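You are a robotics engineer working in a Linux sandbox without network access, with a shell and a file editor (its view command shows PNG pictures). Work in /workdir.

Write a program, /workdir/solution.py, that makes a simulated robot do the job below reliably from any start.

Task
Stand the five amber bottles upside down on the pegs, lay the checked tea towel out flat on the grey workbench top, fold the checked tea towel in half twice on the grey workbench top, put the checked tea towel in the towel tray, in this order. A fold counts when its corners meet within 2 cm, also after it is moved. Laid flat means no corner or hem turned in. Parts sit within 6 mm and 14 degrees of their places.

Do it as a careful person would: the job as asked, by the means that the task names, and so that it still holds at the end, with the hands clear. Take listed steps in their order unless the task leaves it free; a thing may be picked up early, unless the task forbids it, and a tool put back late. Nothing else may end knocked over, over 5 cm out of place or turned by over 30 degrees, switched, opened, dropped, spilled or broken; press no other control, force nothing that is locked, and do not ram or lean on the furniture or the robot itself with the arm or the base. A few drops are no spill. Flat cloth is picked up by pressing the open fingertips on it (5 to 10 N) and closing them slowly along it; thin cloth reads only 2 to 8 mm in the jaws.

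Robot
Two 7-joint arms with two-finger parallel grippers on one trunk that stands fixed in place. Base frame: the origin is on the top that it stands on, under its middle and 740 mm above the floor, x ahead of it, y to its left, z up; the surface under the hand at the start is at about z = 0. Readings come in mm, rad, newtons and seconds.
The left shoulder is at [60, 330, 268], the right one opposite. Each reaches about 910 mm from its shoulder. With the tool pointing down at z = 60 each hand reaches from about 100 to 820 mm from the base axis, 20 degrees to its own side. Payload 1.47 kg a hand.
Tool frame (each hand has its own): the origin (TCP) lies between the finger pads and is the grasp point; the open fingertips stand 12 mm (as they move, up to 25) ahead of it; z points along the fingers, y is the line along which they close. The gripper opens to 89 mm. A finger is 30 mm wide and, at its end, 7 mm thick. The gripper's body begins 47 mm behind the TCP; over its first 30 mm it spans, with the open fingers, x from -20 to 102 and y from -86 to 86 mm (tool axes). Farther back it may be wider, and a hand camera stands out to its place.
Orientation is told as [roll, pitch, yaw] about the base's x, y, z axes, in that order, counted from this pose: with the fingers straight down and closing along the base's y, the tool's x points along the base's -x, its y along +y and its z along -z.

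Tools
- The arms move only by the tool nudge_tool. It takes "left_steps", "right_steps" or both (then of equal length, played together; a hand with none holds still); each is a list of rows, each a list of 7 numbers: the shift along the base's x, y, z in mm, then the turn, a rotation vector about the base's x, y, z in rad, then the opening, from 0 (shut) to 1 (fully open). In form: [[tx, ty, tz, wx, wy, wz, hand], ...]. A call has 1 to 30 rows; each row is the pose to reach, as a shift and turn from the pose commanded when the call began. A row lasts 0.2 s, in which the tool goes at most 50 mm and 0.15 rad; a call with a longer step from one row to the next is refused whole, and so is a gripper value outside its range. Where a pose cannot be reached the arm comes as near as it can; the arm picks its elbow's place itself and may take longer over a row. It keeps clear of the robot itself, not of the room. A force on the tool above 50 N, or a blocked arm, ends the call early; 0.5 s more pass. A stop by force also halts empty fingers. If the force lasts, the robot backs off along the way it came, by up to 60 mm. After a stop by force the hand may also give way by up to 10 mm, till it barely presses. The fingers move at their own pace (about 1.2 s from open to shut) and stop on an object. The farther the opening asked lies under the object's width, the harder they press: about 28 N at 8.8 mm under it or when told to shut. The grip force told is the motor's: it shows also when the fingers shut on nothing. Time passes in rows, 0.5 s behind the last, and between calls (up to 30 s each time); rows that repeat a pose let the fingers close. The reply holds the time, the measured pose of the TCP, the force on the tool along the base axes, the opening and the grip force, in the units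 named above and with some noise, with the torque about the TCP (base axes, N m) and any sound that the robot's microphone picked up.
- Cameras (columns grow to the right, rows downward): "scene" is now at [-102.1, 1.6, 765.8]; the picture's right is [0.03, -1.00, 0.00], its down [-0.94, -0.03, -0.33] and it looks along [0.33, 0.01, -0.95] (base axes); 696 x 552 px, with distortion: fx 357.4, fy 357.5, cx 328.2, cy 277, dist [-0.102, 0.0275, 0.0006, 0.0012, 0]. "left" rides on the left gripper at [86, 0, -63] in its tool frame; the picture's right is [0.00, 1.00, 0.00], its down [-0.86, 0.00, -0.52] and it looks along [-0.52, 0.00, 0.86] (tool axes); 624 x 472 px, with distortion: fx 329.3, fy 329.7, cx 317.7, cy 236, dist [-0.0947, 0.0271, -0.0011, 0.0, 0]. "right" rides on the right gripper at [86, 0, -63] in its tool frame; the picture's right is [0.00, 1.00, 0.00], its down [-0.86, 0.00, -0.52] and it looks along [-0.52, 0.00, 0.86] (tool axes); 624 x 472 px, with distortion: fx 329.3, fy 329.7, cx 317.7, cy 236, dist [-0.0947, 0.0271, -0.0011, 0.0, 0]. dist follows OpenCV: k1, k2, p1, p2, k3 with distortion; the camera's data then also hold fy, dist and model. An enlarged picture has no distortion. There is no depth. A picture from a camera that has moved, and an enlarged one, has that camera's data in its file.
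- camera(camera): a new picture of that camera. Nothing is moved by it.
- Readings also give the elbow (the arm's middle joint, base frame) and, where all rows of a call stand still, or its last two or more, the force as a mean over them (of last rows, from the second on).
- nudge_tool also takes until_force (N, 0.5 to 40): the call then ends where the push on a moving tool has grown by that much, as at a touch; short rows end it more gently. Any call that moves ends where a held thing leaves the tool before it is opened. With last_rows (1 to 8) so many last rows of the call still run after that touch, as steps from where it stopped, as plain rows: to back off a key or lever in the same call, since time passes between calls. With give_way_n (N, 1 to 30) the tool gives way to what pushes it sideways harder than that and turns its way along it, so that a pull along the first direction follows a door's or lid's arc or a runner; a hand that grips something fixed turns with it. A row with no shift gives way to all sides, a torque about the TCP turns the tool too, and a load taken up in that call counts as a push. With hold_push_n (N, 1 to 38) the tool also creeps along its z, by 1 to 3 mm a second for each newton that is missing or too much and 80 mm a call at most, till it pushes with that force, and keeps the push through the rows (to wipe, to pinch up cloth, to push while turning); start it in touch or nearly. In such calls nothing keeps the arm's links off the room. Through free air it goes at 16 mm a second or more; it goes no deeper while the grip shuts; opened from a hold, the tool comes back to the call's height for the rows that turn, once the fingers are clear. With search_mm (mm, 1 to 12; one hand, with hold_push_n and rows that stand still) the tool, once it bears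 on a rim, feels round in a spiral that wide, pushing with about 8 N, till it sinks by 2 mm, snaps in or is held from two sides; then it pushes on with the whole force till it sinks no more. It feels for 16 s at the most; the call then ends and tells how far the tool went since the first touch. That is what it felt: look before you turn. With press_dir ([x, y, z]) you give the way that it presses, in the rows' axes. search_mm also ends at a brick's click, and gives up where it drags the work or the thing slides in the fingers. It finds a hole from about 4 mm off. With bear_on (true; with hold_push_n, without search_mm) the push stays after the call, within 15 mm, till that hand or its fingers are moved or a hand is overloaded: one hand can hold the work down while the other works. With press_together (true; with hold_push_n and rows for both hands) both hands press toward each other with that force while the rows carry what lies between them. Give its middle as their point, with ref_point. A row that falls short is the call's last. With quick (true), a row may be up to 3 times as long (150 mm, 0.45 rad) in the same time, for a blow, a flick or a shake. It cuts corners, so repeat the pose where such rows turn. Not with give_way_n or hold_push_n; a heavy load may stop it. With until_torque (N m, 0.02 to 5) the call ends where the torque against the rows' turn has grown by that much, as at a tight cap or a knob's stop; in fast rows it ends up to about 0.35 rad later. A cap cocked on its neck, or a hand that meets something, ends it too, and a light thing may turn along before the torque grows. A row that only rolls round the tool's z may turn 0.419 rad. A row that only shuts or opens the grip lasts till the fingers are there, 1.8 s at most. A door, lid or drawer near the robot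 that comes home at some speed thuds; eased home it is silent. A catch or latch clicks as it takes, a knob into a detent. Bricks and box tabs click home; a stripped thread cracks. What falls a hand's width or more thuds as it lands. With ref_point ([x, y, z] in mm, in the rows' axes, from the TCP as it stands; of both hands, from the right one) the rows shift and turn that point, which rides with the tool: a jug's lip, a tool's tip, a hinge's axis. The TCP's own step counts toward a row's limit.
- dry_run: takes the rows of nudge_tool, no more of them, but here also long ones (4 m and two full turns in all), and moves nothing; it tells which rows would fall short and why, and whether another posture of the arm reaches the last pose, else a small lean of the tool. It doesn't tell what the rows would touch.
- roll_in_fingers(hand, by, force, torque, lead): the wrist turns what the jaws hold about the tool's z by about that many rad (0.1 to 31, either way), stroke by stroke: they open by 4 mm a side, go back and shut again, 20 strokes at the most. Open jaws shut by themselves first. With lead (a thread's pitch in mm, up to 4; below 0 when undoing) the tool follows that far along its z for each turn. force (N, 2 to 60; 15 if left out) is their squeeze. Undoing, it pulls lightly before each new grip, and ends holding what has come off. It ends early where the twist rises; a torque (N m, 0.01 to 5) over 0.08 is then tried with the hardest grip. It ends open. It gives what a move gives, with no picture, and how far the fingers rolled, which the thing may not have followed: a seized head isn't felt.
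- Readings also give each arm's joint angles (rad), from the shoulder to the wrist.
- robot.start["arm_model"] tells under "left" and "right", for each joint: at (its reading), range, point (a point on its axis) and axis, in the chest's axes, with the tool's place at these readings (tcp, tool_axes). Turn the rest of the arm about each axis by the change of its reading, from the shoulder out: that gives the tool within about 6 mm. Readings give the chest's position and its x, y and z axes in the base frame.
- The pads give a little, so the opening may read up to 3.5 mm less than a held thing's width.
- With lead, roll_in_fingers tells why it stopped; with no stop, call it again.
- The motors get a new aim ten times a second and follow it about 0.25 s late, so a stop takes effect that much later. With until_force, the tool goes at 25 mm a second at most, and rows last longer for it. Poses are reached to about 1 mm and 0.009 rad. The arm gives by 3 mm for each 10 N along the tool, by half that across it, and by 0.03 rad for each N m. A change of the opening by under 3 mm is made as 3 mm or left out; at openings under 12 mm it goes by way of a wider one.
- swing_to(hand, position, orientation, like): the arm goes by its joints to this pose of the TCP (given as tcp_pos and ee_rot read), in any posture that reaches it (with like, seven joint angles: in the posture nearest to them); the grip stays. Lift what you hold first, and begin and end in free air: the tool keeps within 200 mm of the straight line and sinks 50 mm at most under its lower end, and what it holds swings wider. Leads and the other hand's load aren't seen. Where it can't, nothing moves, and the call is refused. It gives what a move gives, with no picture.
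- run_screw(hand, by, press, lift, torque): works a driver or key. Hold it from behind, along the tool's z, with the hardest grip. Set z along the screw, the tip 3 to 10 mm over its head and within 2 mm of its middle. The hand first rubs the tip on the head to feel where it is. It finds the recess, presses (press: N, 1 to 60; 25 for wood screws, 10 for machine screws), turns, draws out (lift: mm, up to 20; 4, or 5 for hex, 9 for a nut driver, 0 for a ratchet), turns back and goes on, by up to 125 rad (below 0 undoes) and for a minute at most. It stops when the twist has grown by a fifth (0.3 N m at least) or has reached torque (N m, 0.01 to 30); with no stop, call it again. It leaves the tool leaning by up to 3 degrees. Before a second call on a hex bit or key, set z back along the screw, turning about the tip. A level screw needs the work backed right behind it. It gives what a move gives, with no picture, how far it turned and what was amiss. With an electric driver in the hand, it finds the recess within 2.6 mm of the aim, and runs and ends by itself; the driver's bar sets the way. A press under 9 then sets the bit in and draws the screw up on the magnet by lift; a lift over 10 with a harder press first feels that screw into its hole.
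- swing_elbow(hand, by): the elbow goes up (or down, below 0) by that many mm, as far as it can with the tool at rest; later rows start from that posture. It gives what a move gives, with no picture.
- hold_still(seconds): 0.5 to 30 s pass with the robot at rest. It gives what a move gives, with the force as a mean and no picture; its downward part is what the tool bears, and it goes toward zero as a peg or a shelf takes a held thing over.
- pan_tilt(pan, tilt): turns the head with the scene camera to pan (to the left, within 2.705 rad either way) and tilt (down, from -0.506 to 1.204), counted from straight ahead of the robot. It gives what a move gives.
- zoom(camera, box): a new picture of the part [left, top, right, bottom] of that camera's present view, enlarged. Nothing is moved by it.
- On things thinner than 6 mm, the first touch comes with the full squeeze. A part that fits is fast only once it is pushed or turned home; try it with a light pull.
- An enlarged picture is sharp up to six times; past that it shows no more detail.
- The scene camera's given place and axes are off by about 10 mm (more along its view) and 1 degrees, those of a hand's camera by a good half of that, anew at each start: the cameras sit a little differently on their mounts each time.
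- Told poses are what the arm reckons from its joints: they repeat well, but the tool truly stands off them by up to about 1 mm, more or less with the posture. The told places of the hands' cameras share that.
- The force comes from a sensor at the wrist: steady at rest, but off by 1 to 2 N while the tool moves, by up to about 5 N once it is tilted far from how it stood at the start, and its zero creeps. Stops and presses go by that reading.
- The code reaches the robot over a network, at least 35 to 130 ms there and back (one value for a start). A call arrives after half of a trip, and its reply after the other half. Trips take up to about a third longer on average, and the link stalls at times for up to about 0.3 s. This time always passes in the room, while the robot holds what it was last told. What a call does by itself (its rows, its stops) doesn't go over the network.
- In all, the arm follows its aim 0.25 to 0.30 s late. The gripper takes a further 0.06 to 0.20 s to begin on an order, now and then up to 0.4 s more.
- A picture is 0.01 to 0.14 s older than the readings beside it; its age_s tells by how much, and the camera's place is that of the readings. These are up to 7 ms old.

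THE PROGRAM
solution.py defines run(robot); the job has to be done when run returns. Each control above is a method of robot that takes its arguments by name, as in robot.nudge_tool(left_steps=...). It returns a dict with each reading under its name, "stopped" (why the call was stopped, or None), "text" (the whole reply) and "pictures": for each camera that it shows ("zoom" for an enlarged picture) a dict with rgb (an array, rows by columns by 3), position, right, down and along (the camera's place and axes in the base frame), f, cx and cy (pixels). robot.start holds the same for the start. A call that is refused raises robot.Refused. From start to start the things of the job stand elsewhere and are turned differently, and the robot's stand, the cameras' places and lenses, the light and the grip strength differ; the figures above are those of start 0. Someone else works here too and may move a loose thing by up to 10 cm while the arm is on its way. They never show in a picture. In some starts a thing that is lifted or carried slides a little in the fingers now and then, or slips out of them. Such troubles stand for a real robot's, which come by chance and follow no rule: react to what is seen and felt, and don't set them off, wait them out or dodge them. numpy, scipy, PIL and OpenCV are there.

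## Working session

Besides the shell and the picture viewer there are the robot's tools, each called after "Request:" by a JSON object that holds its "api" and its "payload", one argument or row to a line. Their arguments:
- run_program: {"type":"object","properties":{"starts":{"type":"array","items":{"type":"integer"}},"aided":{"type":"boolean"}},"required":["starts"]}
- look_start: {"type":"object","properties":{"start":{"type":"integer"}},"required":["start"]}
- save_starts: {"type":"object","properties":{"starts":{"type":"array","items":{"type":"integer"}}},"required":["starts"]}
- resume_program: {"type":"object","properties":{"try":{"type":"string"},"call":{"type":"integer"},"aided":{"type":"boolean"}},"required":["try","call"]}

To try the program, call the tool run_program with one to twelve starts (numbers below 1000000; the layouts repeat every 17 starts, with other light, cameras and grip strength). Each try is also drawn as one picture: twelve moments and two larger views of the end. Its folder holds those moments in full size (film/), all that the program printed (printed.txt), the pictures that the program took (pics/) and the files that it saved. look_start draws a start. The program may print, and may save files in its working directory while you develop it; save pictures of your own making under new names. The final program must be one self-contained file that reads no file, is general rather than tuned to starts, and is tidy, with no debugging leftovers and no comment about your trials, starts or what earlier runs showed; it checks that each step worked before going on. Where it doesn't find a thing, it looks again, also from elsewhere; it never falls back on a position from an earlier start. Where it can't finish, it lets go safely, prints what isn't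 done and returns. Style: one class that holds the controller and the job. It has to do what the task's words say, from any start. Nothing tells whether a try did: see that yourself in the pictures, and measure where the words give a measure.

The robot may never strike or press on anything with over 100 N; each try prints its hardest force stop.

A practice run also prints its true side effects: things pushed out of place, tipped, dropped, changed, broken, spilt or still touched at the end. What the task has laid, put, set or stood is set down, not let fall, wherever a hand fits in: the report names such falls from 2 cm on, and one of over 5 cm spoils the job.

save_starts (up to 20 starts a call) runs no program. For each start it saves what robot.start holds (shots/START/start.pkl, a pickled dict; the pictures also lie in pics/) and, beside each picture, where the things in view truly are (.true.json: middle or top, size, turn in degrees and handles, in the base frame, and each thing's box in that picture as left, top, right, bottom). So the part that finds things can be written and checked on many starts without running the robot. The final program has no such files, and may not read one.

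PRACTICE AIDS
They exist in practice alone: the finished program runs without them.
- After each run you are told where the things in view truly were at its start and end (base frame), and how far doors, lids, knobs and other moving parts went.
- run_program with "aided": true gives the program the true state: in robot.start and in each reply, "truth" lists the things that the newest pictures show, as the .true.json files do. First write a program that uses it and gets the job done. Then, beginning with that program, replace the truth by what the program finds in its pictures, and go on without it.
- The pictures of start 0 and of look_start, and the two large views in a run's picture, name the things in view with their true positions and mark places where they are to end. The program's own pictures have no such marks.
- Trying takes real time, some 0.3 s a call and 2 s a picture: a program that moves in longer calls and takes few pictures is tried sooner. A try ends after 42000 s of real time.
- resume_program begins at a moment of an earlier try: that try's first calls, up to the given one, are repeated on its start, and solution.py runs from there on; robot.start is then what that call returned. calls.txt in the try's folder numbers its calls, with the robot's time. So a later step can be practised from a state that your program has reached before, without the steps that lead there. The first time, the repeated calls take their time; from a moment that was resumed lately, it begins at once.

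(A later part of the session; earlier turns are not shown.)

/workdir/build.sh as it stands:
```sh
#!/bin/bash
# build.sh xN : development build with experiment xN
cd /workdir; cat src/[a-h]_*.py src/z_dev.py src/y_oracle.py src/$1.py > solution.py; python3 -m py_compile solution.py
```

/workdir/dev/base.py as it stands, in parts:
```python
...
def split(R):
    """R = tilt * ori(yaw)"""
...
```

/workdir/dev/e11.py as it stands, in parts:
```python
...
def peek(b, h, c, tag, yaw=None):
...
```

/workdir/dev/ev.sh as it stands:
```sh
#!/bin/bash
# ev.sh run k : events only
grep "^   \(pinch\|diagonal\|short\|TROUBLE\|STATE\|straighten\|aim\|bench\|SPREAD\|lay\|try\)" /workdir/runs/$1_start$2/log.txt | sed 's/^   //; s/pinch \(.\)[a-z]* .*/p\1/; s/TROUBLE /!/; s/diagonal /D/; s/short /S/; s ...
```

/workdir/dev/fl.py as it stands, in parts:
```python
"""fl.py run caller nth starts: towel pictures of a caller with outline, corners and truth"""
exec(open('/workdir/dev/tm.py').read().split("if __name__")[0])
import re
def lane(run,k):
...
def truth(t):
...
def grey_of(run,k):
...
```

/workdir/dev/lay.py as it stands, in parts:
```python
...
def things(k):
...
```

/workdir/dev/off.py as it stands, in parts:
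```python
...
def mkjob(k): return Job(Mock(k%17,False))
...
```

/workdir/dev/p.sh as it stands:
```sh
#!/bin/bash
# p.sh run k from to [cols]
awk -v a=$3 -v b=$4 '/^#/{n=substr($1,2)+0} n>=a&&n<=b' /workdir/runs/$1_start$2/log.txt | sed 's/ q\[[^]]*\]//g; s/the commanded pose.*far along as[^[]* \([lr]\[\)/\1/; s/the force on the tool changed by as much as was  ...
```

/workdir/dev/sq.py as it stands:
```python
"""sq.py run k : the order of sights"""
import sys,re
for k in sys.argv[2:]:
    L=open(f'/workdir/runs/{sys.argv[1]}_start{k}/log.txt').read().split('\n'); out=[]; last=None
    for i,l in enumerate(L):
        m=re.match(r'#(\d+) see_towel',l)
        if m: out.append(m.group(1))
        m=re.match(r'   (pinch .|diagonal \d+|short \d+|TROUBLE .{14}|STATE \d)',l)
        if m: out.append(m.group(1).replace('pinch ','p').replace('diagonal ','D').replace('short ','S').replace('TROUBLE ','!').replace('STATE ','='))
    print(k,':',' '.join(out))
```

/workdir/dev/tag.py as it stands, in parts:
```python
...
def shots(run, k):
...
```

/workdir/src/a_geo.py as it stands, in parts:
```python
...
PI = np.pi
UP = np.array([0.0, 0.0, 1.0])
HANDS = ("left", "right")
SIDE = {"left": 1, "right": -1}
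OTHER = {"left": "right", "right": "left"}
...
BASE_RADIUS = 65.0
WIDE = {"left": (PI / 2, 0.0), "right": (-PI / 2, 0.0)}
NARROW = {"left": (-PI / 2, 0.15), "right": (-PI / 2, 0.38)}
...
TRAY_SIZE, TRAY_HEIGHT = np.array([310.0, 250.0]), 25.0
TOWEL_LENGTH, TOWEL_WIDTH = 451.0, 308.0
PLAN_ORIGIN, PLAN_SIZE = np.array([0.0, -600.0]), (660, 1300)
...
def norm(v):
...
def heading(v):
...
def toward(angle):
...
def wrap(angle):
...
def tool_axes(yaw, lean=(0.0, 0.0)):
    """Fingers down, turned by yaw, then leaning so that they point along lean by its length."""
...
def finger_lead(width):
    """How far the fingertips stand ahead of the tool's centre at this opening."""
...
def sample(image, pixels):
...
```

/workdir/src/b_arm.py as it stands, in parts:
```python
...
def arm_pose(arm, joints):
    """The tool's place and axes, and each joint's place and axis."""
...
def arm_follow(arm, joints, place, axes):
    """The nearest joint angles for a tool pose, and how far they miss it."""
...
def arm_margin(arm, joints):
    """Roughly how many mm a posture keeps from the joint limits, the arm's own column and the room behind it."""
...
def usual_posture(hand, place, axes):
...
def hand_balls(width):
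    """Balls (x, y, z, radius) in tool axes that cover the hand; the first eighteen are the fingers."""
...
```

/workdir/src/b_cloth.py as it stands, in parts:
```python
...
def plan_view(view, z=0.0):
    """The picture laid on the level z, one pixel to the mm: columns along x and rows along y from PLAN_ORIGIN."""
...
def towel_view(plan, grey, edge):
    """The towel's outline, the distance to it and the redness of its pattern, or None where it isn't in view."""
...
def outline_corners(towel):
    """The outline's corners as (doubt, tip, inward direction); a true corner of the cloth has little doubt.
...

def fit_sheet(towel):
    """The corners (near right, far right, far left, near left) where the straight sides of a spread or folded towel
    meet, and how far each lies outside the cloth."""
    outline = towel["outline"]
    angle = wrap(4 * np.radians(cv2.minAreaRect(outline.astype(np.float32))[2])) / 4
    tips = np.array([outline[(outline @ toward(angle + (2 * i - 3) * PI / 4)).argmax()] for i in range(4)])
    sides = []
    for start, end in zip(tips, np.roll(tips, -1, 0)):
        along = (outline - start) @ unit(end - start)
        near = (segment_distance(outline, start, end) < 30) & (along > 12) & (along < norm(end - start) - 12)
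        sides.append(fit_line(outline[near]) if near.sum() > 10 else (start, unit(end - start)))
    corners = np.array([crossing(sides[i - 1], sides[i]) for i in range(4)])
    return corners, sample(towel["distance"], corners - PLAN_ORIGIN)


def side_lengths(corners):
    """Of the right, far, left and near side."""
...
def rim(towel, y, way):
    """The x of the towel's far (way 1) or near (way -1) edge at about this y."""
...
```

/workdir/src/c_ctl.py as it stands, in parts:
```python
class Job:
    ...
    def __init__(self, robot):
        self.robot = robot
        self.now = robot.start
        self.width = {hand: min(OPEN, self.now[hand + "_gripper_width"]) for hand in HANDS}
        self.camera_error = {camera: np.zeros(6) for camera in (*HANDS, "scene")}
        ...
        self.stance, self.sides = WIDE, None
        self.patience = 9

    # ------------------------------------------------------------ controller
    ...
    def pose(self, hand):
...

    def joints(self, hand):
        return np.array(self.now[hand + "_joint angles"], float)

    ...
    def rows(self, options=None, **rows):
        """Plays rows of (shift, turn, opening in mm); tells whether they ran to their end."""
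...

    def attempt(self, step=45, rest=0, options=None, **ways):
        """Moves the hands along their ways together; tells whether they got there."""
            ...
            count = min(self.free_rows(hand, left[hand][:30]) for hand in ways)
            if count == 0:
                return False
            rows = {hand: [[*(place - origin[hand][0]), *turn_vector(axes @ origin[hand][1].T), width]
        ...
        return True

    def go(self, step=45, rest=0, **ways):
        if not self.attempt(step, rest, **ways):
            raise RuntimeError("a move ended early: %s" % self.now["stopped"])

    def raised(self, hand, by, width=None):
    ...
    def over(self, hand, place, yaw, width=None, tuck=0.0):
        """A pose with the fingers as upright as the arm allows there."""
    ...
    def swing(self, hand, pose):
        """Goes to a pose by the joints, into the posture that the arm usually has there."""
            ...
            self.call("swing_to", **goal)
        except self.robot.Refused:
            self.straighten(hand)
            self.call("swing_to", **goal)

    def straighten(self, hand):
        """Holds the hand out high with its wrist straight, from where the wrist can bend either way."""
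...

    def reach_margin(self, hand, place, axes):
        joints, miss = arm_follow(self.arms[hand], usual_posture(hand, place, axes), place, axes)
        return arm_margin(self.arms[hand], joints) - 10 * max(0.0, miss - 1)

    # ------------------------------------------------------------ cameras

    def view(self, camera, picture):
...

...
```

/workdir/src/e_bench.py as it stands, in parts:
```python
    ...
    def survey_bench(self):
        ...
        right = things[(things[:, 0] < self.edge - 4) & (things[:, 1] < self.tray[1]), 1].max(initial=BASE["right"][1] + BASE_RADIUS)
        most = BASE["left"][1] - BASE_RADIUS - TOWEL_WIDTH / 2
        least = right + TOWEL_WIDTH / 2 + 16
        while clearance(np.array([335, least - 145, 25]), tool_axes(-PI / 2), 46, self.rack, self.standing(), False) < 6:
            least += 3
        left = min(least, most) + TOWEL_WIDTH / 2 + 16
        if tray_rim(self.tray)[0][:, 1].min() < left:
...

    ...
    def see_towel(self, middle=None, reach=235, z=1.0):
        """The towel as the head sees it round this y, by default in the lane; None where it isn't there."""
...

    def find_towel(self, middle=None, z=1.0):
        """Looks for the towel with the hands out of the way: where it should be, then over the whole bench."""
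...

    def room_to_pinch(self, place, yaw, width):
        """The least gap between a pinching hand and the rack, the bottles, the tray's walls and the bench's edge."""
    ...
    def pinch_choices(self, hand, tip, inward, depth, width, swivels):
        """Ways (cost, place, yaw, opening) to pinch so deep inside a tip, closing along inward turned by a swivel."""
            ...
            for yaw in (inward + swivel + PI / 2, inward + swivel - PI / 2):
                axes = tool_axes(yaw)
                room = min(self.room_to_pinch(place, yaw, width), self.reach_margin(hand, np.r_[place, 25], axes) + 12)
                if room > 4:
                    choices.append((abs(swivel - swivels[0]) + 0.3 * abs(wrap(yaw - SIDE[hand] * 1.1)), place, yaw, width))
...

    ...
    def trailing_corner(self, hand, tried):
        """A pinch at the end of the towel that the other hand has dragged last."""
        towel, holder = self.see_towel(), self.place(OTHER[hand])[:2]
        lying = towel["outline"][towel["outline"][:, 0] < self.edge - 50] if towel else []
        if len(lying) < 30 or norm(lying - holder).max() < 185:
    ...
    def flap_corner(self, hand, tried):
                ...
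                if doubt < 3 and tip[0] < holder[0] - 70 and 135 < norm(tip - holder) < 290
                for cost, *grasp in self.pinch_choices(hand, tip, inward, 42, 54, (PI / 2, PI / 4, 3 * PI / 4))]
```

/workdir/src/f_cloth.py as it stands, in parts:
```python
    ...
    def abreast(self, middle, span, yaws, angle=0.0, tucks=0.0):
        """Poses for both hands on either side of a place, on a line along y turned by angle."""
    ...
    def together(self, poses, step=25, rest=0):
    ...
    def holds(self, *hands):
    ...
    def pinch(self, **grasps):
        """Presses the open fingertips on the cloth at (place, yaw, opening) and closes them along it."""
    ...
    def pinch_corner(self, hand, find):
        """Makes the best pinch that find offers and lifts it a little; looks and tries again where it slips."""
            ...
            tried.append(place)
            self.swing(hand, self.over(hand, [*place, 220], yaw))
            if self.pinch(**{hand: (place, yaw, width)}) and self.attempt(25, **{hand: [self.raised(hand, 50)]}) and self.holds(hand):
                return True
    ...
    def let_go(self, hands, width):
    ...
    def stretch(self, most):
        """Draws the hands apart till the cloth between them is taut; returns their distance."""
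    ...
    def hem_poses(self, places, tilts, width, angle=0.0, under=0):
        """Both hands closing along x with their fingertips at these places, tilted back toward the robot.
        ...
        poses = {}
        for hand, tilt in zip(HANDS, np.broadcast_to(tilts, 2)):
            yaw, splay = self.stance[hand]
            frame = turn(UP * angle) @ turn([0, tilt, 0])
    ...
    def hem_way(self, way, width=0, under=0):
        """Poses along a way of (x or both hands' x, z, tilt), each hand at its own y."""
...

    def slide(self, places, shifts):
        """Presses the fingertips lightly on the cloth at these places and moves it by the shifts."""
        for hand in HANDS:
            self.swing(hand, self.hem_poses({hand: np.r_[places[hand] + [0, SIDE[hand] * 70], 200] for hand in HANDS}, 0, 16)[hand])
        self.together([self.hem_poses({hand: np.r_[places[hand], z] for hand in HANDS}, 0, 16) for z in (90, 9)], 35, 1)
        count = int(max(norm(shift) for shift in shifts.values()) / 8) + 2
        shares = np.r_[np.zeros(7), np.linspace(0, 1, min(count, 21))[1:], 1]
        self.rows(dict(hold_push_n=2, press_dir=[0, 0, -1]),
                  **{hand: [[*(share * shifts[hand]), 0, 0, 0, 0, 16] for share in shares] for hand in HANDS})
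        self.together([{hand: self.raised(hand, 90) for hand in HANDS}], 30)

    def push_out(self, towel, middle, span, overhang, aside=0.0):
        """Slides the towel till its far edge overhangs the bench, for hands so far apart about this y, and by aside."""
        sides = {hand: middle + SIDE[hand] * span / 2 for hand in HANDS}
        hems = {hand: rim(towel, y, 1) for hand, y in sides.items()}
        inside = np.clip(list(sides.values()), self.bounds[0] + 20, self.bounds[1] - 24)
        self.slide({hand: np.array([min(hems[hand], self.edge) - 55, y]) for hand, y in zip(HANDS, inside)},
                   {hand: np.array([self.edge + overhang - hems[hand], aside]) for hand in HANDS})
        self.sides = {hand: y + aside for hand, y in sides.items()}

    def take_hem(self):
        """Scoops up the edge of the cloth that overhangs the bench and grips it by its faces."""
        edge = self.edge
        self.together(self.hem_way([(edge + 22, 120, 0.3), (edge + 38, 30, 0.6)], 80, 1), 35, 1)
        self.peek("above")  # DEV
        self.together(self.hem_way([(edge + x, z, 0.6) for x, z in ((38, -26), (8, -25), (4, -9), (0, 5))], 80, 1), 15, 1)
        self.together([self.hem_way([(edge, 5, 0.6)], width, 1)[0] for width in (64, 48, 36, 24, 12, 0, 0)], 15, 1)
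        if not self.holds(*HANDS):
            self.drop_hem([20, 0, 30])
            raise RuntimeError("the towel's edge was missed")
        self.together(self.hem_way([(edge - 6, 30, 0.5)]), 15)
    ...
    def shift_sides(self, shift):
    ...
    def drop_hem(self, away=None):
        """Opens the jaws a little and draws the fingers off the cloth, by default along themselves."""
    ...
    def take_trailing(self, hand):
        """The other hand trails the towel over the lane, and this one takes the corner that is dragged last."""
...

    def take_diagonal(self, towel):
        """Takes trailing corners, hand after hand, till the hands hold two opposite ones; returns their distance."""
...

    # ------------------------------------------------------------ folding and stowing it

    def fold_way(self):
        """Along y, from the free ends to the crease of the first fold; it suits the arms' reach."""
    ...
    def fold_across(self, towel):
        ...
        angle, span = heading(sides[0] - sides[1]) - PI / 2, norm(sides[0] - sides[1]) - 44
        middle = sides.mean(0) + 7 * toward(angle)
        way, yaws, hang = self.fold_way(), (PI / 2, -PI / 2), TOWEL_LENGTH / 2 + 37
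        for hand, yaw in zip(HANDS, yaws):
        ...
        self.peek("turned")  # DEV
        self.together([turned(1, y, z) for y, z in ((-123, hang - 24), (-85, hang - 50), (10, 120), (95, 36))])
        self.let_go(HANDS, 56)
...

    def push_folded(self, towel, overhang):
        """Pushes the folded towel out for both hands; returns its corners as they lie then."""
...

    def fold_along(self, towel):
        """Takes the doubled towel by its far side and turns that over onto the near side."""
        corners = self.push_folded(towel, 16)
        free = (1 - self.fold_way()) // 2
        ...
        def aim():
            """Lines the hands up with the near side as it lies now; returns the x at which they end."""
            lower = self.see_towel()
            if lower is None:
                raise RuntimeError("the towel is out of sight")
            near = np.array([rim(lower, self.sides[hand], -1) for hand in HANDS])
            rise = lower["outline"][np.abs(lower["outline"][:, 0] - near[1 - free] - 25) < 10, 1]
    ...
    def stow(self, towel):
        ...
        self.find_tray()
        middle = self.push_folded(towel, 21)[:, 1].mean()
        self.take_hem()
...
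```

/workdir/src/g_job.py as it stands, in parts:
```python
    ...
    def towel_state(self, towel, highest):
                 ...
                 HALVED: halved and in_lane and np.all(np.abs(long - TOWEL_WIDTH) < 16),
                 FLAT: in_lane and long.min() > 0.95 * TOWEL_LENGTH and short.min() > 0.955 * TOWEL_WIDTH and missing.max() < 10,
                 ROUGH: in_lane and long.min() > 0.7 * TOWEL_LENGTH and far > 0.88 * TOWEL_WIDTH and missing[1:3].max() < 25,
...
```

```bash
cd /workdir
cat >> src/b_arm.py <<'E'


def arm_balls(arm, joints, width):
    """The places and radii of balls that cover the hand, the wrist and the forearm."""
    tcp, tool, places, _ = arm_pose(arm, joints)
    balls = hand_balls(width)
    return np.vstack([tcp + balls[:, :3] @ tool.T, np.linspace(places[5], places[3], 6)]), np.r_[balls[:, 3], np.full(6, 55)]


def arms_gap(first, second):
    return (norm(first[0][:, None] - second[0]) - first[1][:, None] - second[1]).min()
E
./build.sh x4; cat > /tmp/g.py <<'E'
exec(open('/workdir/dev/off.py').read())
import re,glob,json
for d in sorted(glob.glob('/workdir/runs/024_start*'))+glob.glob('/workdir/runs/020_start*'):
    k=int(d.split('start')[1]); j=mkjob(k); q={}; w={}; best={}
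    for l in open(d+'/log.txt'):
        if l[0]!='#': continue
        for h,ww,qq in re.findall(r' ([lr])\[[^ ]* [^ ]* [^ ]* [^ ]* [^ ]* F\[[^]]*\] w([\d.]+) q(\[[^]]*\])',l): q[h]=np.array(json.loads(qq)); w[h]=float(ww)
        if len(q)<2: continue
        A=arm_balls(j.arms['left'],q['l'],w['l']); B=arm_balls(j.arms['right'],q['r'],w['r']); D=norm(A[0][:,None]-B[0])-A[1][:,None]-B[1]; i=np.unravel_index(D.argmin(),D.shape)
        who=l.split()[1]
        if 'other arm' in l: print(k,'HIT',l.split()[:2],round(D.min()),[int(x) for x in i])
        elif D.min()<best.get(who,(22,))[0]: best[who]=(round(D.min()),l.split()[0],[int(x) for x in i])
    print(d[-12:],best)
print(hand_balls(0)[18:])
E
python3 /tmp/g.py
```

```text
s/024_start0 {}
1 HIT ['#97', 'pinch'] -19 [21, 33]
1 HIT ['#144', 'pinch'] -8 [21, 31]
s/024_start1 {'pinch_corner': (3, '#96', [21, 34]), 'let_go': (-7, '#98', [15, 30]), 'park': (-3, '#146', [3, 30])}
/024_start11 {}
13 HIT ['#207', 'pinch'] -30 [19, 31]
/024_start13 {'pinch_corner': (6, '#206', [3, 30]), 'let_go': (-15, '#208', [3, 30]), 'pinch': (14, '#232', [35, 31])}
/024_start15 {'together': (10, '#119', [30, 30]), 'slide': (11, '#120', [31, 30]), '_peek': (16, '#162', [35, 35]), 'take_trailing': (12, '#181', [39, 30]), 'pinch_corner': (2, '#184', [21, 31]), 'pinch': (9, '#187', [35, 31])}
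s/024_start2 {'take_trailing': (17, '#83', [39, 30])}
3 HIT ['#193', 'pinch'] -26 [21, 30]
s/024_start3 {'pinch_corner': (11, '#192', [15, 30]), 'let_go': (-7, '#194', [15, 30]), 'park': (-4, '#195', [15, 30])}
s/024_start4 {'together': (17, '#112', [35, 35]), '_peek': (17, '#113', [35, 35]), 'take_trailing': (11, '#132', [39, 30])}
5 HIT ['#48', 'pinch'] -10 [25, 31]
s/024_start5 {'pinch_corner': (5, '#47', [25, 36]), 'let_go': (0, '#49', [4, 31]), 'park': (1, '#50', [27, 36]), 'together': (17, '#254', [31, 30]), 'slide': (17, '#255', [30, 31]), '_peek': (17, '#242', [31, 30]), 'drop_hem': (18, '#245', [31, 30])}
s/024_start6 {'pinch': (21, '#95', [27, 30])}
s/024_start8 {'pinch_corner': (-13, '#71', [27, 31]), 'pinch': (-1, '#98', [27, 30])}
s/024_start9 {}
s/020_start9 {'park': (17, '#140', [19, 30])}
/020_start11 {}
s/020_start5 {}
/020_start12 {}
s/020_start3 {}
s/020_start8 {}
s/020_start7 {}
s/020_start1 {}
s/020_start2 {}
s/020_start0 {}
/020_start13 {}
/020_start14 {}
[[   0.   16.  -38.   18.]
 [   0.  -16.  -38.   18.]
 [   0.   22.  -62.   20.]
 [   0.  -22.  -62.   20.]
 [   0.   18.  -62.   20.]
 [   0.  -18.  -62.   20.]
 [   0.   22. -105.   38.]
 [   0.  -22. -105.   38.]
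 [   0.   18. -140.   40.]
 [   0.  -18. -140.   40.]
 [  82.    8.  -66.   20.]
 [  82.   -8.  -66.   20.]
 [  94.    8.  -78.   20.]
 [  94.   -8.  -78.   20.]
 [ -45.    0. -115.   20.]
 [  50.    0. -105.   25.]
 [   0.    0. -190.   50.]
 [   0.    0. -250.   55.]]
```

```bash
cd /workdir; cp -r src dev/src_024; python3 - <<'E'
def sub(f, *pairs):
    s=open('src/'+f).read()
    for a,b in zip(pairs[::2],pairs[1::2]):
        if isinstance(a,tuple):
            i=s.index(a[0]); j=s.index(a[1],i); s=s[:i]+b+s[j:]
        else:
            assert s.count(a)==1,(f,a,s.count(a)); s=s.replace(a,b)
    open('src/'+f,'w').write(s)
open('dev/sub.py','w').write('''def sub(f, *pairs):
    s=open('/workdir/src/'+f).read()
    for a,b in zip(pairs[::2],pairs[1::2]):
        if isinstance(a,tuple):
            i=s.index(a[0]); j=s.index(a[1],i) if a[1] else len(s); s=s[:i]+b+s[j:]
        else:
            assert s.count(a)==1,(f,a,s.count(a)); s=s.replace(a,b)
    open('/workdir/src/'+f,'w').write(s)
''')
sub('a_geo.py',"451.0, 308.0","455.0, 314.0")
sub('b_arm.py',("def arm_balls","def arms_gap"),'''def arm_balls(arm, joints, width):
    """The places and radii of balls that cover the hand, the wrist and the forearm."""
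    tcp, tool, places, _ = arm_pose(arm, joints)
    balls = hand_balls(width)
    return np.vstack([tcp + balls[:, :3] @ tool.T, np.linspace(places[5], places[3], 6)]), np.r_[balls[:, 3], np.full(6, 55)]


''', '''def arms_gap(first, second):
    return (norm(first[0][:, None] - second[0]) - first[1][:, None] - second[1]).min()
''','''def arms_gap(arms, joints, widths):
    (left, left_radii), (right, right_radii) = [arm_balls(arms[hand], joints[hand], widths[hand]) for hand in HANDS]
    return (norm(left[:, None] - right) - left_radii[:, None] - right_radii).min()
''')
sub('b_cloth.py','''    sides = []
    for start, end in zip(tips''','''    hull = cv2.convexHull(outline.astype(np.float32))
    outline = outline[[cv2.pointPolygonTest(hull, tuple(point), True) < 6 for point in outline.tolist()]]
    sides = []
    for start, end in zip(tips''',
'def fit_sheet(towel):','''def flap_tips(towel, holder):
    """The corners (doubt, tip, inward direction) that lie free at the end of a short side from a held one."""
    tips = []
    for doubt, tip, inward in outline_corners(towel):
        bearing, length = wrap(heading(holder - tip) - inward), norm(holder - tip)
        beside = tip + np.outer(np.arange(25, 80, 5), toward(inward - np.sign(bearing) * (PI / 4 + 0.25)))
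        crowded = np.mean(sample(towel["distance"], beside - PLAN_ORIGIN) < 0)
        if tip[0] < holder[0] - 70 and 160 < length < 305:
            tips.append((doubt + 3 * crowded + max(0, 225 - length) / 30 + max(0, abs(abs(bearing) - PI / 4) - 0.25) / 0.15, tip, inward))
    return tips


def fit_sheet(towel):''')
sub('c_ctl.py','''    def attempt(self''','''    def keeps_apart(self, ways):
        """Whether the arms stay clear of each other along these poses."""
        joints, widths = {hand: self.joints(hand) for hand in HANDS}, {hand: self.gap(hand) for hand in HANDS}
        least = min(0.0, arms_gap(self.arms, joints, widths)) - 3
        for poses in zip(*ways.values()):
            for hand, (place, axes, width) in zip(ways, poses):
                joints[hand], widths[hand] = arm_follow(self.arms[hand], joints[hand], place, axes)[0], width
            if arms_gap(self.arms, joints, widths) < least:
                self.log("too close")  # DEV
                return False
        return True

    def attempt(self''',
"            if count == 0:\n","            if count == 0 or not self.keeps_apart({hand: poses[:count] for hand, poses in left.items()}):\n",
'''raise RuntimeError("a move ended early: %s" % self.now["stopped"])''','''raise RuntimeError(self.now["stopped"] or "a pose was out of reach")''',
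'''        except self.robot.Refused:
            self.straighten(hand)
''','''        except self.robot.Refused:
            if abs(self.joints(hand)[4]) < 1.2 and self.joints(hand)[5] > 0.2:
                raise
            self.straighten(hand)
''',
("    def reach_margin","\n    # ------------------------------------------------------------ cameras"),'''    def reach_margin(self, hand, place, axes):
        """Roughly how many mm the arm has to spare at this pose, also toward the other arm."""
        joints, miss = arm_follow(self.arms[hand], usual_posture(hand, place, axes), place, axes)
        gap = arms_gap(self.arms, {hand: joints, OTHER[hand]: self.joints(OTHER[hand])}, {**self.width, hand: 60})
        return min(arm_margin(self.arms[hand], joints), gap - 20) - 10 * max(0.0, miss - 1)
''')
sub('e_bench.py',"TOWEL_WIDTH / 2 + 16\n        while","TOWEL_WIDTH / 2 + 13\n        while",
"min(least, most) + TOWEL_WIDTH / 2 + 16","min(least, most) + TOWEL_WIDTH / 2 + 13",
'''BASE["left"][1] - BASE_RADIUS - TOWEL_WIDTH / 2''','''BASE["left"][1] - BASE_RADIUS - TOWEL_WIDTH / 2 + 3''',
'''                axes = tool_axes(yaw)
                room = min(self.room_to_pinch(place, yaw, width), self.reach_margin(hand, np.r_[place, 25], axes) + 12)
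''','''                room = min(self.room_to_pinch(place, yaw, width), self.reach_margin(hand, np.r_[place, 25], tool_axes(yaw)) + 12,
                           self.reach_margin(hand, *self.over(hand, [*place, 160], yaw)[:2]) + 12)
''',
("        towel, holder = self.see_towel(), self.place(OTHER[hand])[:2]\n        return [(doubt","(PI / 2, PI / 4, 3 * PI / 4))]"),
'''        towel = self.see_towel(reach=260)
        return [(doubt + cost, *grasp) for doubt, tip, inward in (flap_tips(towel, self.fingertips(OTHER[hand])[:2]) if towel else []) if doubt < 4.5
                for cost, *grasp in self.pinch_choices(hand, tip, inward, *((42, 54) if tried else (37, 46)), ''')
sub('c_ctl.py','''    def joints(self, hand):''','''    def fingertips(self, hand):
        place, axes = self.pose(hand)
        return place + finger_lead(self.gap(hand)) * axes[:, 2]

    def joints(self, hand):''')
sub('f_cloth.py',
'''            self.swing(hand, self.over(hand, [*place, 220], yaw))
            if self.pinch(''','''            self.attempt(**{hand: [self.raised(hand, max(0, 160 - self.place(hand)[2]))]})
            if not self.holds(OTHER[hand]):
                self.swing(hand, self.over(hand, [*place, 220], yaw))
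            if self.pinch(''',
("    def slide(self","    def take_hem"),'''    def slide(self, places, shifts):
        """Presses the fingertips on the cloth at these places and moves it by the shifts."""
        self.together([self.hem_poses({hand: np.r_[places[hand], z] for hand in HANDS}, 0, 16) for z in (90, 8)], 35, 1)
        count = int(max(norm(shift) for shift in shifts.values()) / 8) + 2
        shares = np.r_[np.zeros(4), np.linspace(0, 1, min(count, 24))[1:], 1]
        self.rows(dict(hold_push_n=5, press_dir=[0, 0, -1]),
                  **{hand: [[*(share * shifts[hand]), 0, 0, 0, 0, 16] for share in shares] for hand in HANDS})
        self.together([{hand: self.raised(hand, 110) for hand in HANDS}], 30)

    def push_out(self, towel, stance, overhang, span, offset=0.0):
        """Slides the towel till its far edge overhangs the bench, ready for hands so far apart about an offset from
        that edge's middle; returns the towel's corners as they lie then."""
        self.stance = stance
        for hand in HANDS:
            self.swing(hand, self.hem_poses({hand: np.array([self.edge - 30, self.lane + SIDE[hand] * 190, 210])} | {OTHER[hand]: 0}, 0, 16)[hand])
        for last in (False, False, True):
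            corners = fit_sheet(towel)[0]
            middle = corners[1:3, 1].mean()
            self.sides = {hand: middle + offset + SIDE[hand] * span / 2 for hand in HANDS}
            hems = {hand: rim(towel, y, 1) for hand, y in self.sides.items()}
            aside = np.clip(middle, self.lane - 12, self.lane + 12) - middle
            self.log("push", np.array(list(hems.values())) - self.edge, aside)  # DEV
            if last or abs(aside) < 10 and all(abs(self.edge + overhang - x) < 5 for x in hems.values()):
                return corners
            inside = np.clip(list(self.sides.values()), self.bounds[0] + 20, self.bounds[1] - 24)
            self.slide({hand: np.array([min(hems[hand], self.edge) - 55, y]) for hand, y in zip(HANDS, inside)},
                       {hand: np.array([self.edge + overhang - hems[hand], aside]) for hand in HANDS})
            towel = self.watch_towel()

''',
"        for hand, tilt in zip(HANDS, np.broadcast_to(tilts, 2)):\n","        for hand, tilt in zip(places, np.broadcast_to(tilts, 2)):\n",
" | {OTHER[hand]: 0}","",
("    def take_diagonal","    # ------------------------------------------------------------ folding"),'''    def stretch_diagonal(self):
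        """Lifts the towel by both hands and draws it taut; returns their distance."""
        span = np.clip(norm(self.place("left") - self.place("right")), 230, 380)
        self.together([{hand: self.raised(hand, 50) for hand in HANDS}, self.abreast([400, self.lane + 30, 380], span, (0.4, -0.4))], 40)
        return self.stretch(560)

    def lay_diagonal(self, span):
        """Lays down the two flaps that hang from the diagonal; returns the hand beside the better one, or None."""
        poses = [self.abreast([x, self.lane + 38, z], span - 22, (0.4, -0.4)) for x, z in ((205, 315), (265, 270), (345, 210), (505, 95))]
        self.together(poses[:1], 35, 4)
        self.together(poses[1:], 35)
        towel = self.watch_towel(290)
        doubts = {hand: min([tip[0] for tip in flap_tips(towel, self.fingertips(hand)[:2])], default=9) for hand in HANDS}
        self.log("lay", np.array(list(doubts.values())))  # DEV
        return min(doubts, key=doubts.get) if min(doubts.values()) < 3.2 else None

    def take_flap(self, hand):
        """The other hand leans aside, and this one takes the corner of the flap next to it."""
        holder = OTHER[hand]
        self.let_go([hand], 54)
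        axes = tool_axes(0.4 * SIDE[holder], 0.5 * toward(PI + 0.6 * SIDE[holder]))
        self.go(25, **{holder: [(self.fingertips(holder) - 12 * UP - 25 * axes[:, 2], axes, None)], hand: [self.raised(hand, 60)]})
        return self.pinch_corner(hand, self.flap_corner) and self.holds(holder)

    def take_short_side(self, towel):
        """Takes trailing corners, hand after hand, till two opposite ones are held, and then the one next to either."""
        holder = "right" if towel["outline"][:, 1].mean() < self.lane + 200 else "left"
        if not self.pinch_corner(holder, self.loose_corner):
            raise RuntimeError("the towel could not be picked up")
        for _ in range(7):
            self.take_trailing(OTHER[holder])
            span = self.stretch_diagonal()
            self.log("diagonal", span)  # DEV
            better = span > 0.8 * TOWEL_LENGTH and self.lay_diagonal(span)
            if not better:
                self.let_go([holder], 54)
            elif self.take_flap(OTHER[better]):
                return
            holder = better or OTHER[holder]
        raise RuntimeError("the corners of a short side were not caught")

    def spread(self, towel):
        """Hangs the towel from the corners of a short side and draws it in over the bench's far edge."""
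        self.take_short_side(towel)
        yaws = (0.25, -0.25)
        self.together([{hand: self.raised(hand, 110) for hand in HANDS}, self.abreast([540, self.lane, 440], 176, yaws)], 35)
        span = max(176, self.stretch(300) - 8)
        self.log("short", span)  # DEV
        end = min(self.lane, max(185 - span / 2, self.bounds[0] + 15 + span / 2))
        way = ((570, self.lane, 330, 0), (400, self.lane, 170, 0.2), (300, self.lane, 125, 0.3), (200, end, 85, 0.2), (150, end, 50, 0.1))
        self.together([self.abreast(place, span, yaws, tucks=tuck) for *place, tuck in way], 30)
        self.let_go(HANDS, 60)
        self.together([self.abreast([330, self.lane, 230], 300, (0.6, -0.6))], 45)

    def spread_again(self, towel):
        """Takes the towel by the faces of its far hem and draws it in once more, which leaves no corner creased."""
        self.push_out(towel, WIDE, 15, TOWEL_WIDTH - 52)
        self.take_hem()
        self.shift_sides(self.lane - np.mean(list(self.sides.values())))
        self.together(self.hem_way([(480, 200, 0.1), (470, 400, -0.25), (545, 445, -0.45), (590, 420, -0.5)]), 35, 4)
        self.peek("hang")  # DEV
        end = self.edge - TOWEL_LENGTH + 14
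        self.together(self.hem_way([(590, 330, -0.4), (400, 160, 0.1), (300, 105, 0.3), (200, 66, 0.55), (end, 34, 0.7)]), 30, 1)
        self.peek("drawn")  # DEV
        self.drop_hem([-8, 0, 40])
        self.together([self.abreast([330, self.lane, 230], 300, (PI / 2, -PI / 2))], 45)

''',
"middle = sides.mean(0) + 7 * toward(angle)","middle = sides.mean(0) + self.bias * toward(angle)",
"TOWEL_LENGTH / 2 + 37","TOWEL_LENGTH / 2 + 24",
"((-123, hang - 24), (-85, hang - 50), (10, 120), (95, 36))])","((-35, hang - 53), (30, 125), (103, 36))], 32)",
("    def push_folded","    def fold_along"),"",
"corners = self.push_folded(towel, 16)","corners = self.push_out(towel, NARROW, 16, 162, 3 * self.fold_way())",
'''            lower = self.see_towel()
            if lower is None:
                raise RuntimeError("the towel is out of sight")
''','''            lower = self.watch_towel()
''',
"self.push_folded(towel, 21)[:, 1].mean()","self.push_out(towel, NARROW, 20, 162, 3 * self.fold_way())[:, 1].mean()")
sub('e_bench.py','''    def find_towel(''','''    def watch_towel(self, reach=235):
        towel = self.see_towel(reach=reach)
        if towel is None:
            raise RuntimeError("the towel is out of sight")
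        return towel

    def find_towel(''')
sub('c_ctl.py',"        self.patience = 9\n","        self.patience, self.bias = 9, 3\n")
sub('g_job.py',"long.min() > 0.95 * TOWEL_LENGTH and short.min() > 0.955 * TOWEL_WIDTH","long.min() > 0.965 * TOWEL_LENGTH and short.min() > 0.96 * TOWEL_WIDTH")
E
./build.sh x4; python3 - <<'E'
exec(open('/workdir/dev/fl.py').read().split("if __name__")[0].replace("'/workdir/dev/tm.py').read().split(\"","'/workdir/dev/tm.py').read().split(\"")) if 0 else None
E
cat > /tmp/f.py <<'E'
exec(open('/workdir/dev/fl.py').read().rsplit("if __name__",1)[0])
for a in "1:211,225 4:105,119 5:131,145,115 11:135,149,114 13:116,130 15:154,168,116,133".split():
    k,ns=a.split(':'); k=int(k); T=shots('024',k); g=grey_of('024',k); j=mkjob(k); j.grey=g; j.edge,j.lane=lane('024',k)
    from lay import things
    t=[t for t in things(k) if 'rack' in t['name']][0]; j.rack=np.array([*t['centre'][:2],94,np.radians(t['yaw']),0,0])
    for n in ns.split(','):
        t=[t for t in T if t['n']==int(n)][0]; j.zoom=lambda p:mk(j,t); c,m=fit_sheet(j.see_towel()); tr=truth(t)
        d=np.array([q-tr[norm(tr[:,:2]-q).argmin(),:2] for q in c]); print(k,n,d.round().astype(int).tolist() if norm(d).max()<40 else '',side_lengths(c).round(),m.round())
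for a in "0:52,80,134,170,206 1:52,88,139,174 2:52,106,156,188 3:43,188 4:60,155,191 5:43,78,181,217 6:52,88 8:43,91,141,173 9:43,117,148 11:43,77 13:43,166,79 15:43,204,79".split():
    k,ns=a.split(':'); k=int(k); T=shots('024',k); g=grey_of('024',k); j=mkjob(k); e,y=lane('024',k)
    for n in ns.split(','):
        t=[t for t in T if t['n']==int(n)][0]; tw=towel_view(plan_view(mk(j,t)),g,e); tr=truth(t)
        print(k,n,*[h[0]+str([(round(float(d),1),int(norm(tr[:,:2]-tip).min())) for d,tip,_ in flap_tips(tw,j.fingertips(h)[:2]) if d<6]) for h in HANDS],end=' | ')
    print()
E
python3 /tmp/f.py
```

```text
1 211 [[-2, -4], [-1, -5], [-2, 2], [-1, 5]] [454. 315. 456. 317.] [1. 6. 0. 3.]
1 225  [330. 227. 314. 230.] [11. 12. -2.  3.]
4 105 [[6, 1], [7, -2], [3, 0], [1, -1]] [455. 315. 458. 314.] [-1.  6. -1.  1.]
4 119  [318. 211. 326. 209.] [ 1. -2.  6.  6.]
5 131 [[1, -1], [13, -7], [6, 6], [3, 2]] [461. 313. 458. 317.] [1. 7. 6. 1.]
5 145  [317. 213. 322. 211.] [-0. -2.  4.  4.]
5 115 [[0, 0], [23, -19], [5, 4], [3, 3]] [460. 316. 458. 316.] [ 1. 15.  5.  2.]
11 135 [[-2, -7], [0, -2], [5, 0], [1, 1]] [455. 318. 461. 314.] [6. 2. 3. 1.]
11 149  [326. 214. 315. 207.] [ 3.  4. -0.  4.]
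11 114 [[3, 0], [28, -24], [1, 1], [2, 2]] [461. 314. 457. 316.] [-1. 16.  1.  2.]
13 116 [[0, 1], [6, -5], [-2, 0], [0, 1]] [460. 315. 455. 316.] [ 0.  7. -2.  1.]
13 130  [323. 232. 334. 223.] [ 4. -2. 16.  9.]
15 154 [[6, -1], [1, -2], [4, 3], [-1, 5]] [451. 316. 459. 316.] [0. 2. 6. 5.]
15 168  [314. 223. 326. 212.] [ 1. -1.  5.  2.]
15 116 [[0, 2], [18, -13], [0, 0], [0, 4]] [455. 312. 456. 315.] [ 0. 11. -1.  4.]
15 133 [[2, 0], [10, -7], [-1, 2], [2, 8]] [456. 316. 453. 315.] [15.  5.  0.  5.]
0 52 l[] r[] | 0 80 l[(1.1, 5)] r[] | 0 134 l[(3.4, 14), (5.9, 43)] r[] | 0 170 l[(0.8, 9)] r[] | 0 206 l[] r[(5.1, 14)] | 
1 52 l[(4.4, 4)] r[] | 1 88 l[(2.8, 40)] r[] | 1 139 l[] r[(4.1, 2)] | 1 174 l[(1.5, 7)] r[(0.7, 0)] | 
2 52 l[(4.7, 26)] r[] | 2 106 l[(0.9, 12)] r[(1.2, 1)] | 2 156 l[(0.3, 1)] r[(0.7, 1)] | 2 188 l[(3.0, 2)] r[(1.2, 2), (5.7, 13)] | 
3 43 l[(2.3, 4)] r[] | 3 188 l[] r[(2.3, 0), (4.0, 36)] | 
4 60 l[] r[(0.3, 2)] | 4 155 l[(3.5, 18)] r[] | 4 191 l[(3.9, 33), (1.7, 7)] r[] | 
5 43 l[(5.3, 79)] r[(2.8, 0), (4.4, 79)] | 5 78 l[] r[(0.2, 0)] | 5 181 l[(4.4, 2)] r[] | 5 217 l[(2.1, 1)] r[] | 
6 52 l[(1.9, 4)] r[] | 6 88 l[] r[(0.6, 0)] | 
8 43 l[(5.7, 41)] r[] | 8 91 l[] r[] | 8 141 l[(3.4, 0)] r[] | 8 173 l[(1.5, 3)] r[] | 
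9 43 l[(2.6, 4)] r[] | 9 117 l[(0.3, 2)] r[(1.8, 4)] | 9 148 l[] r[] | 
11 43 l[(4.6, 28)] r[] | 11 77 l[(3.6, 5)] r[(1.4, 0)] | 
13 43 l[(2.1, 5)] r[] | 13 166 l[(1.6, 11)] r[] | 13 79 l[(0.4, 0)] r[(0.9, 2)] | 
15 43 l[(3.4, 18)] r[] | 15 204 l[(4.5, 13)] r[] | 15 79 l[(3.0, 9)] r[(0.7, 1)] | 
```

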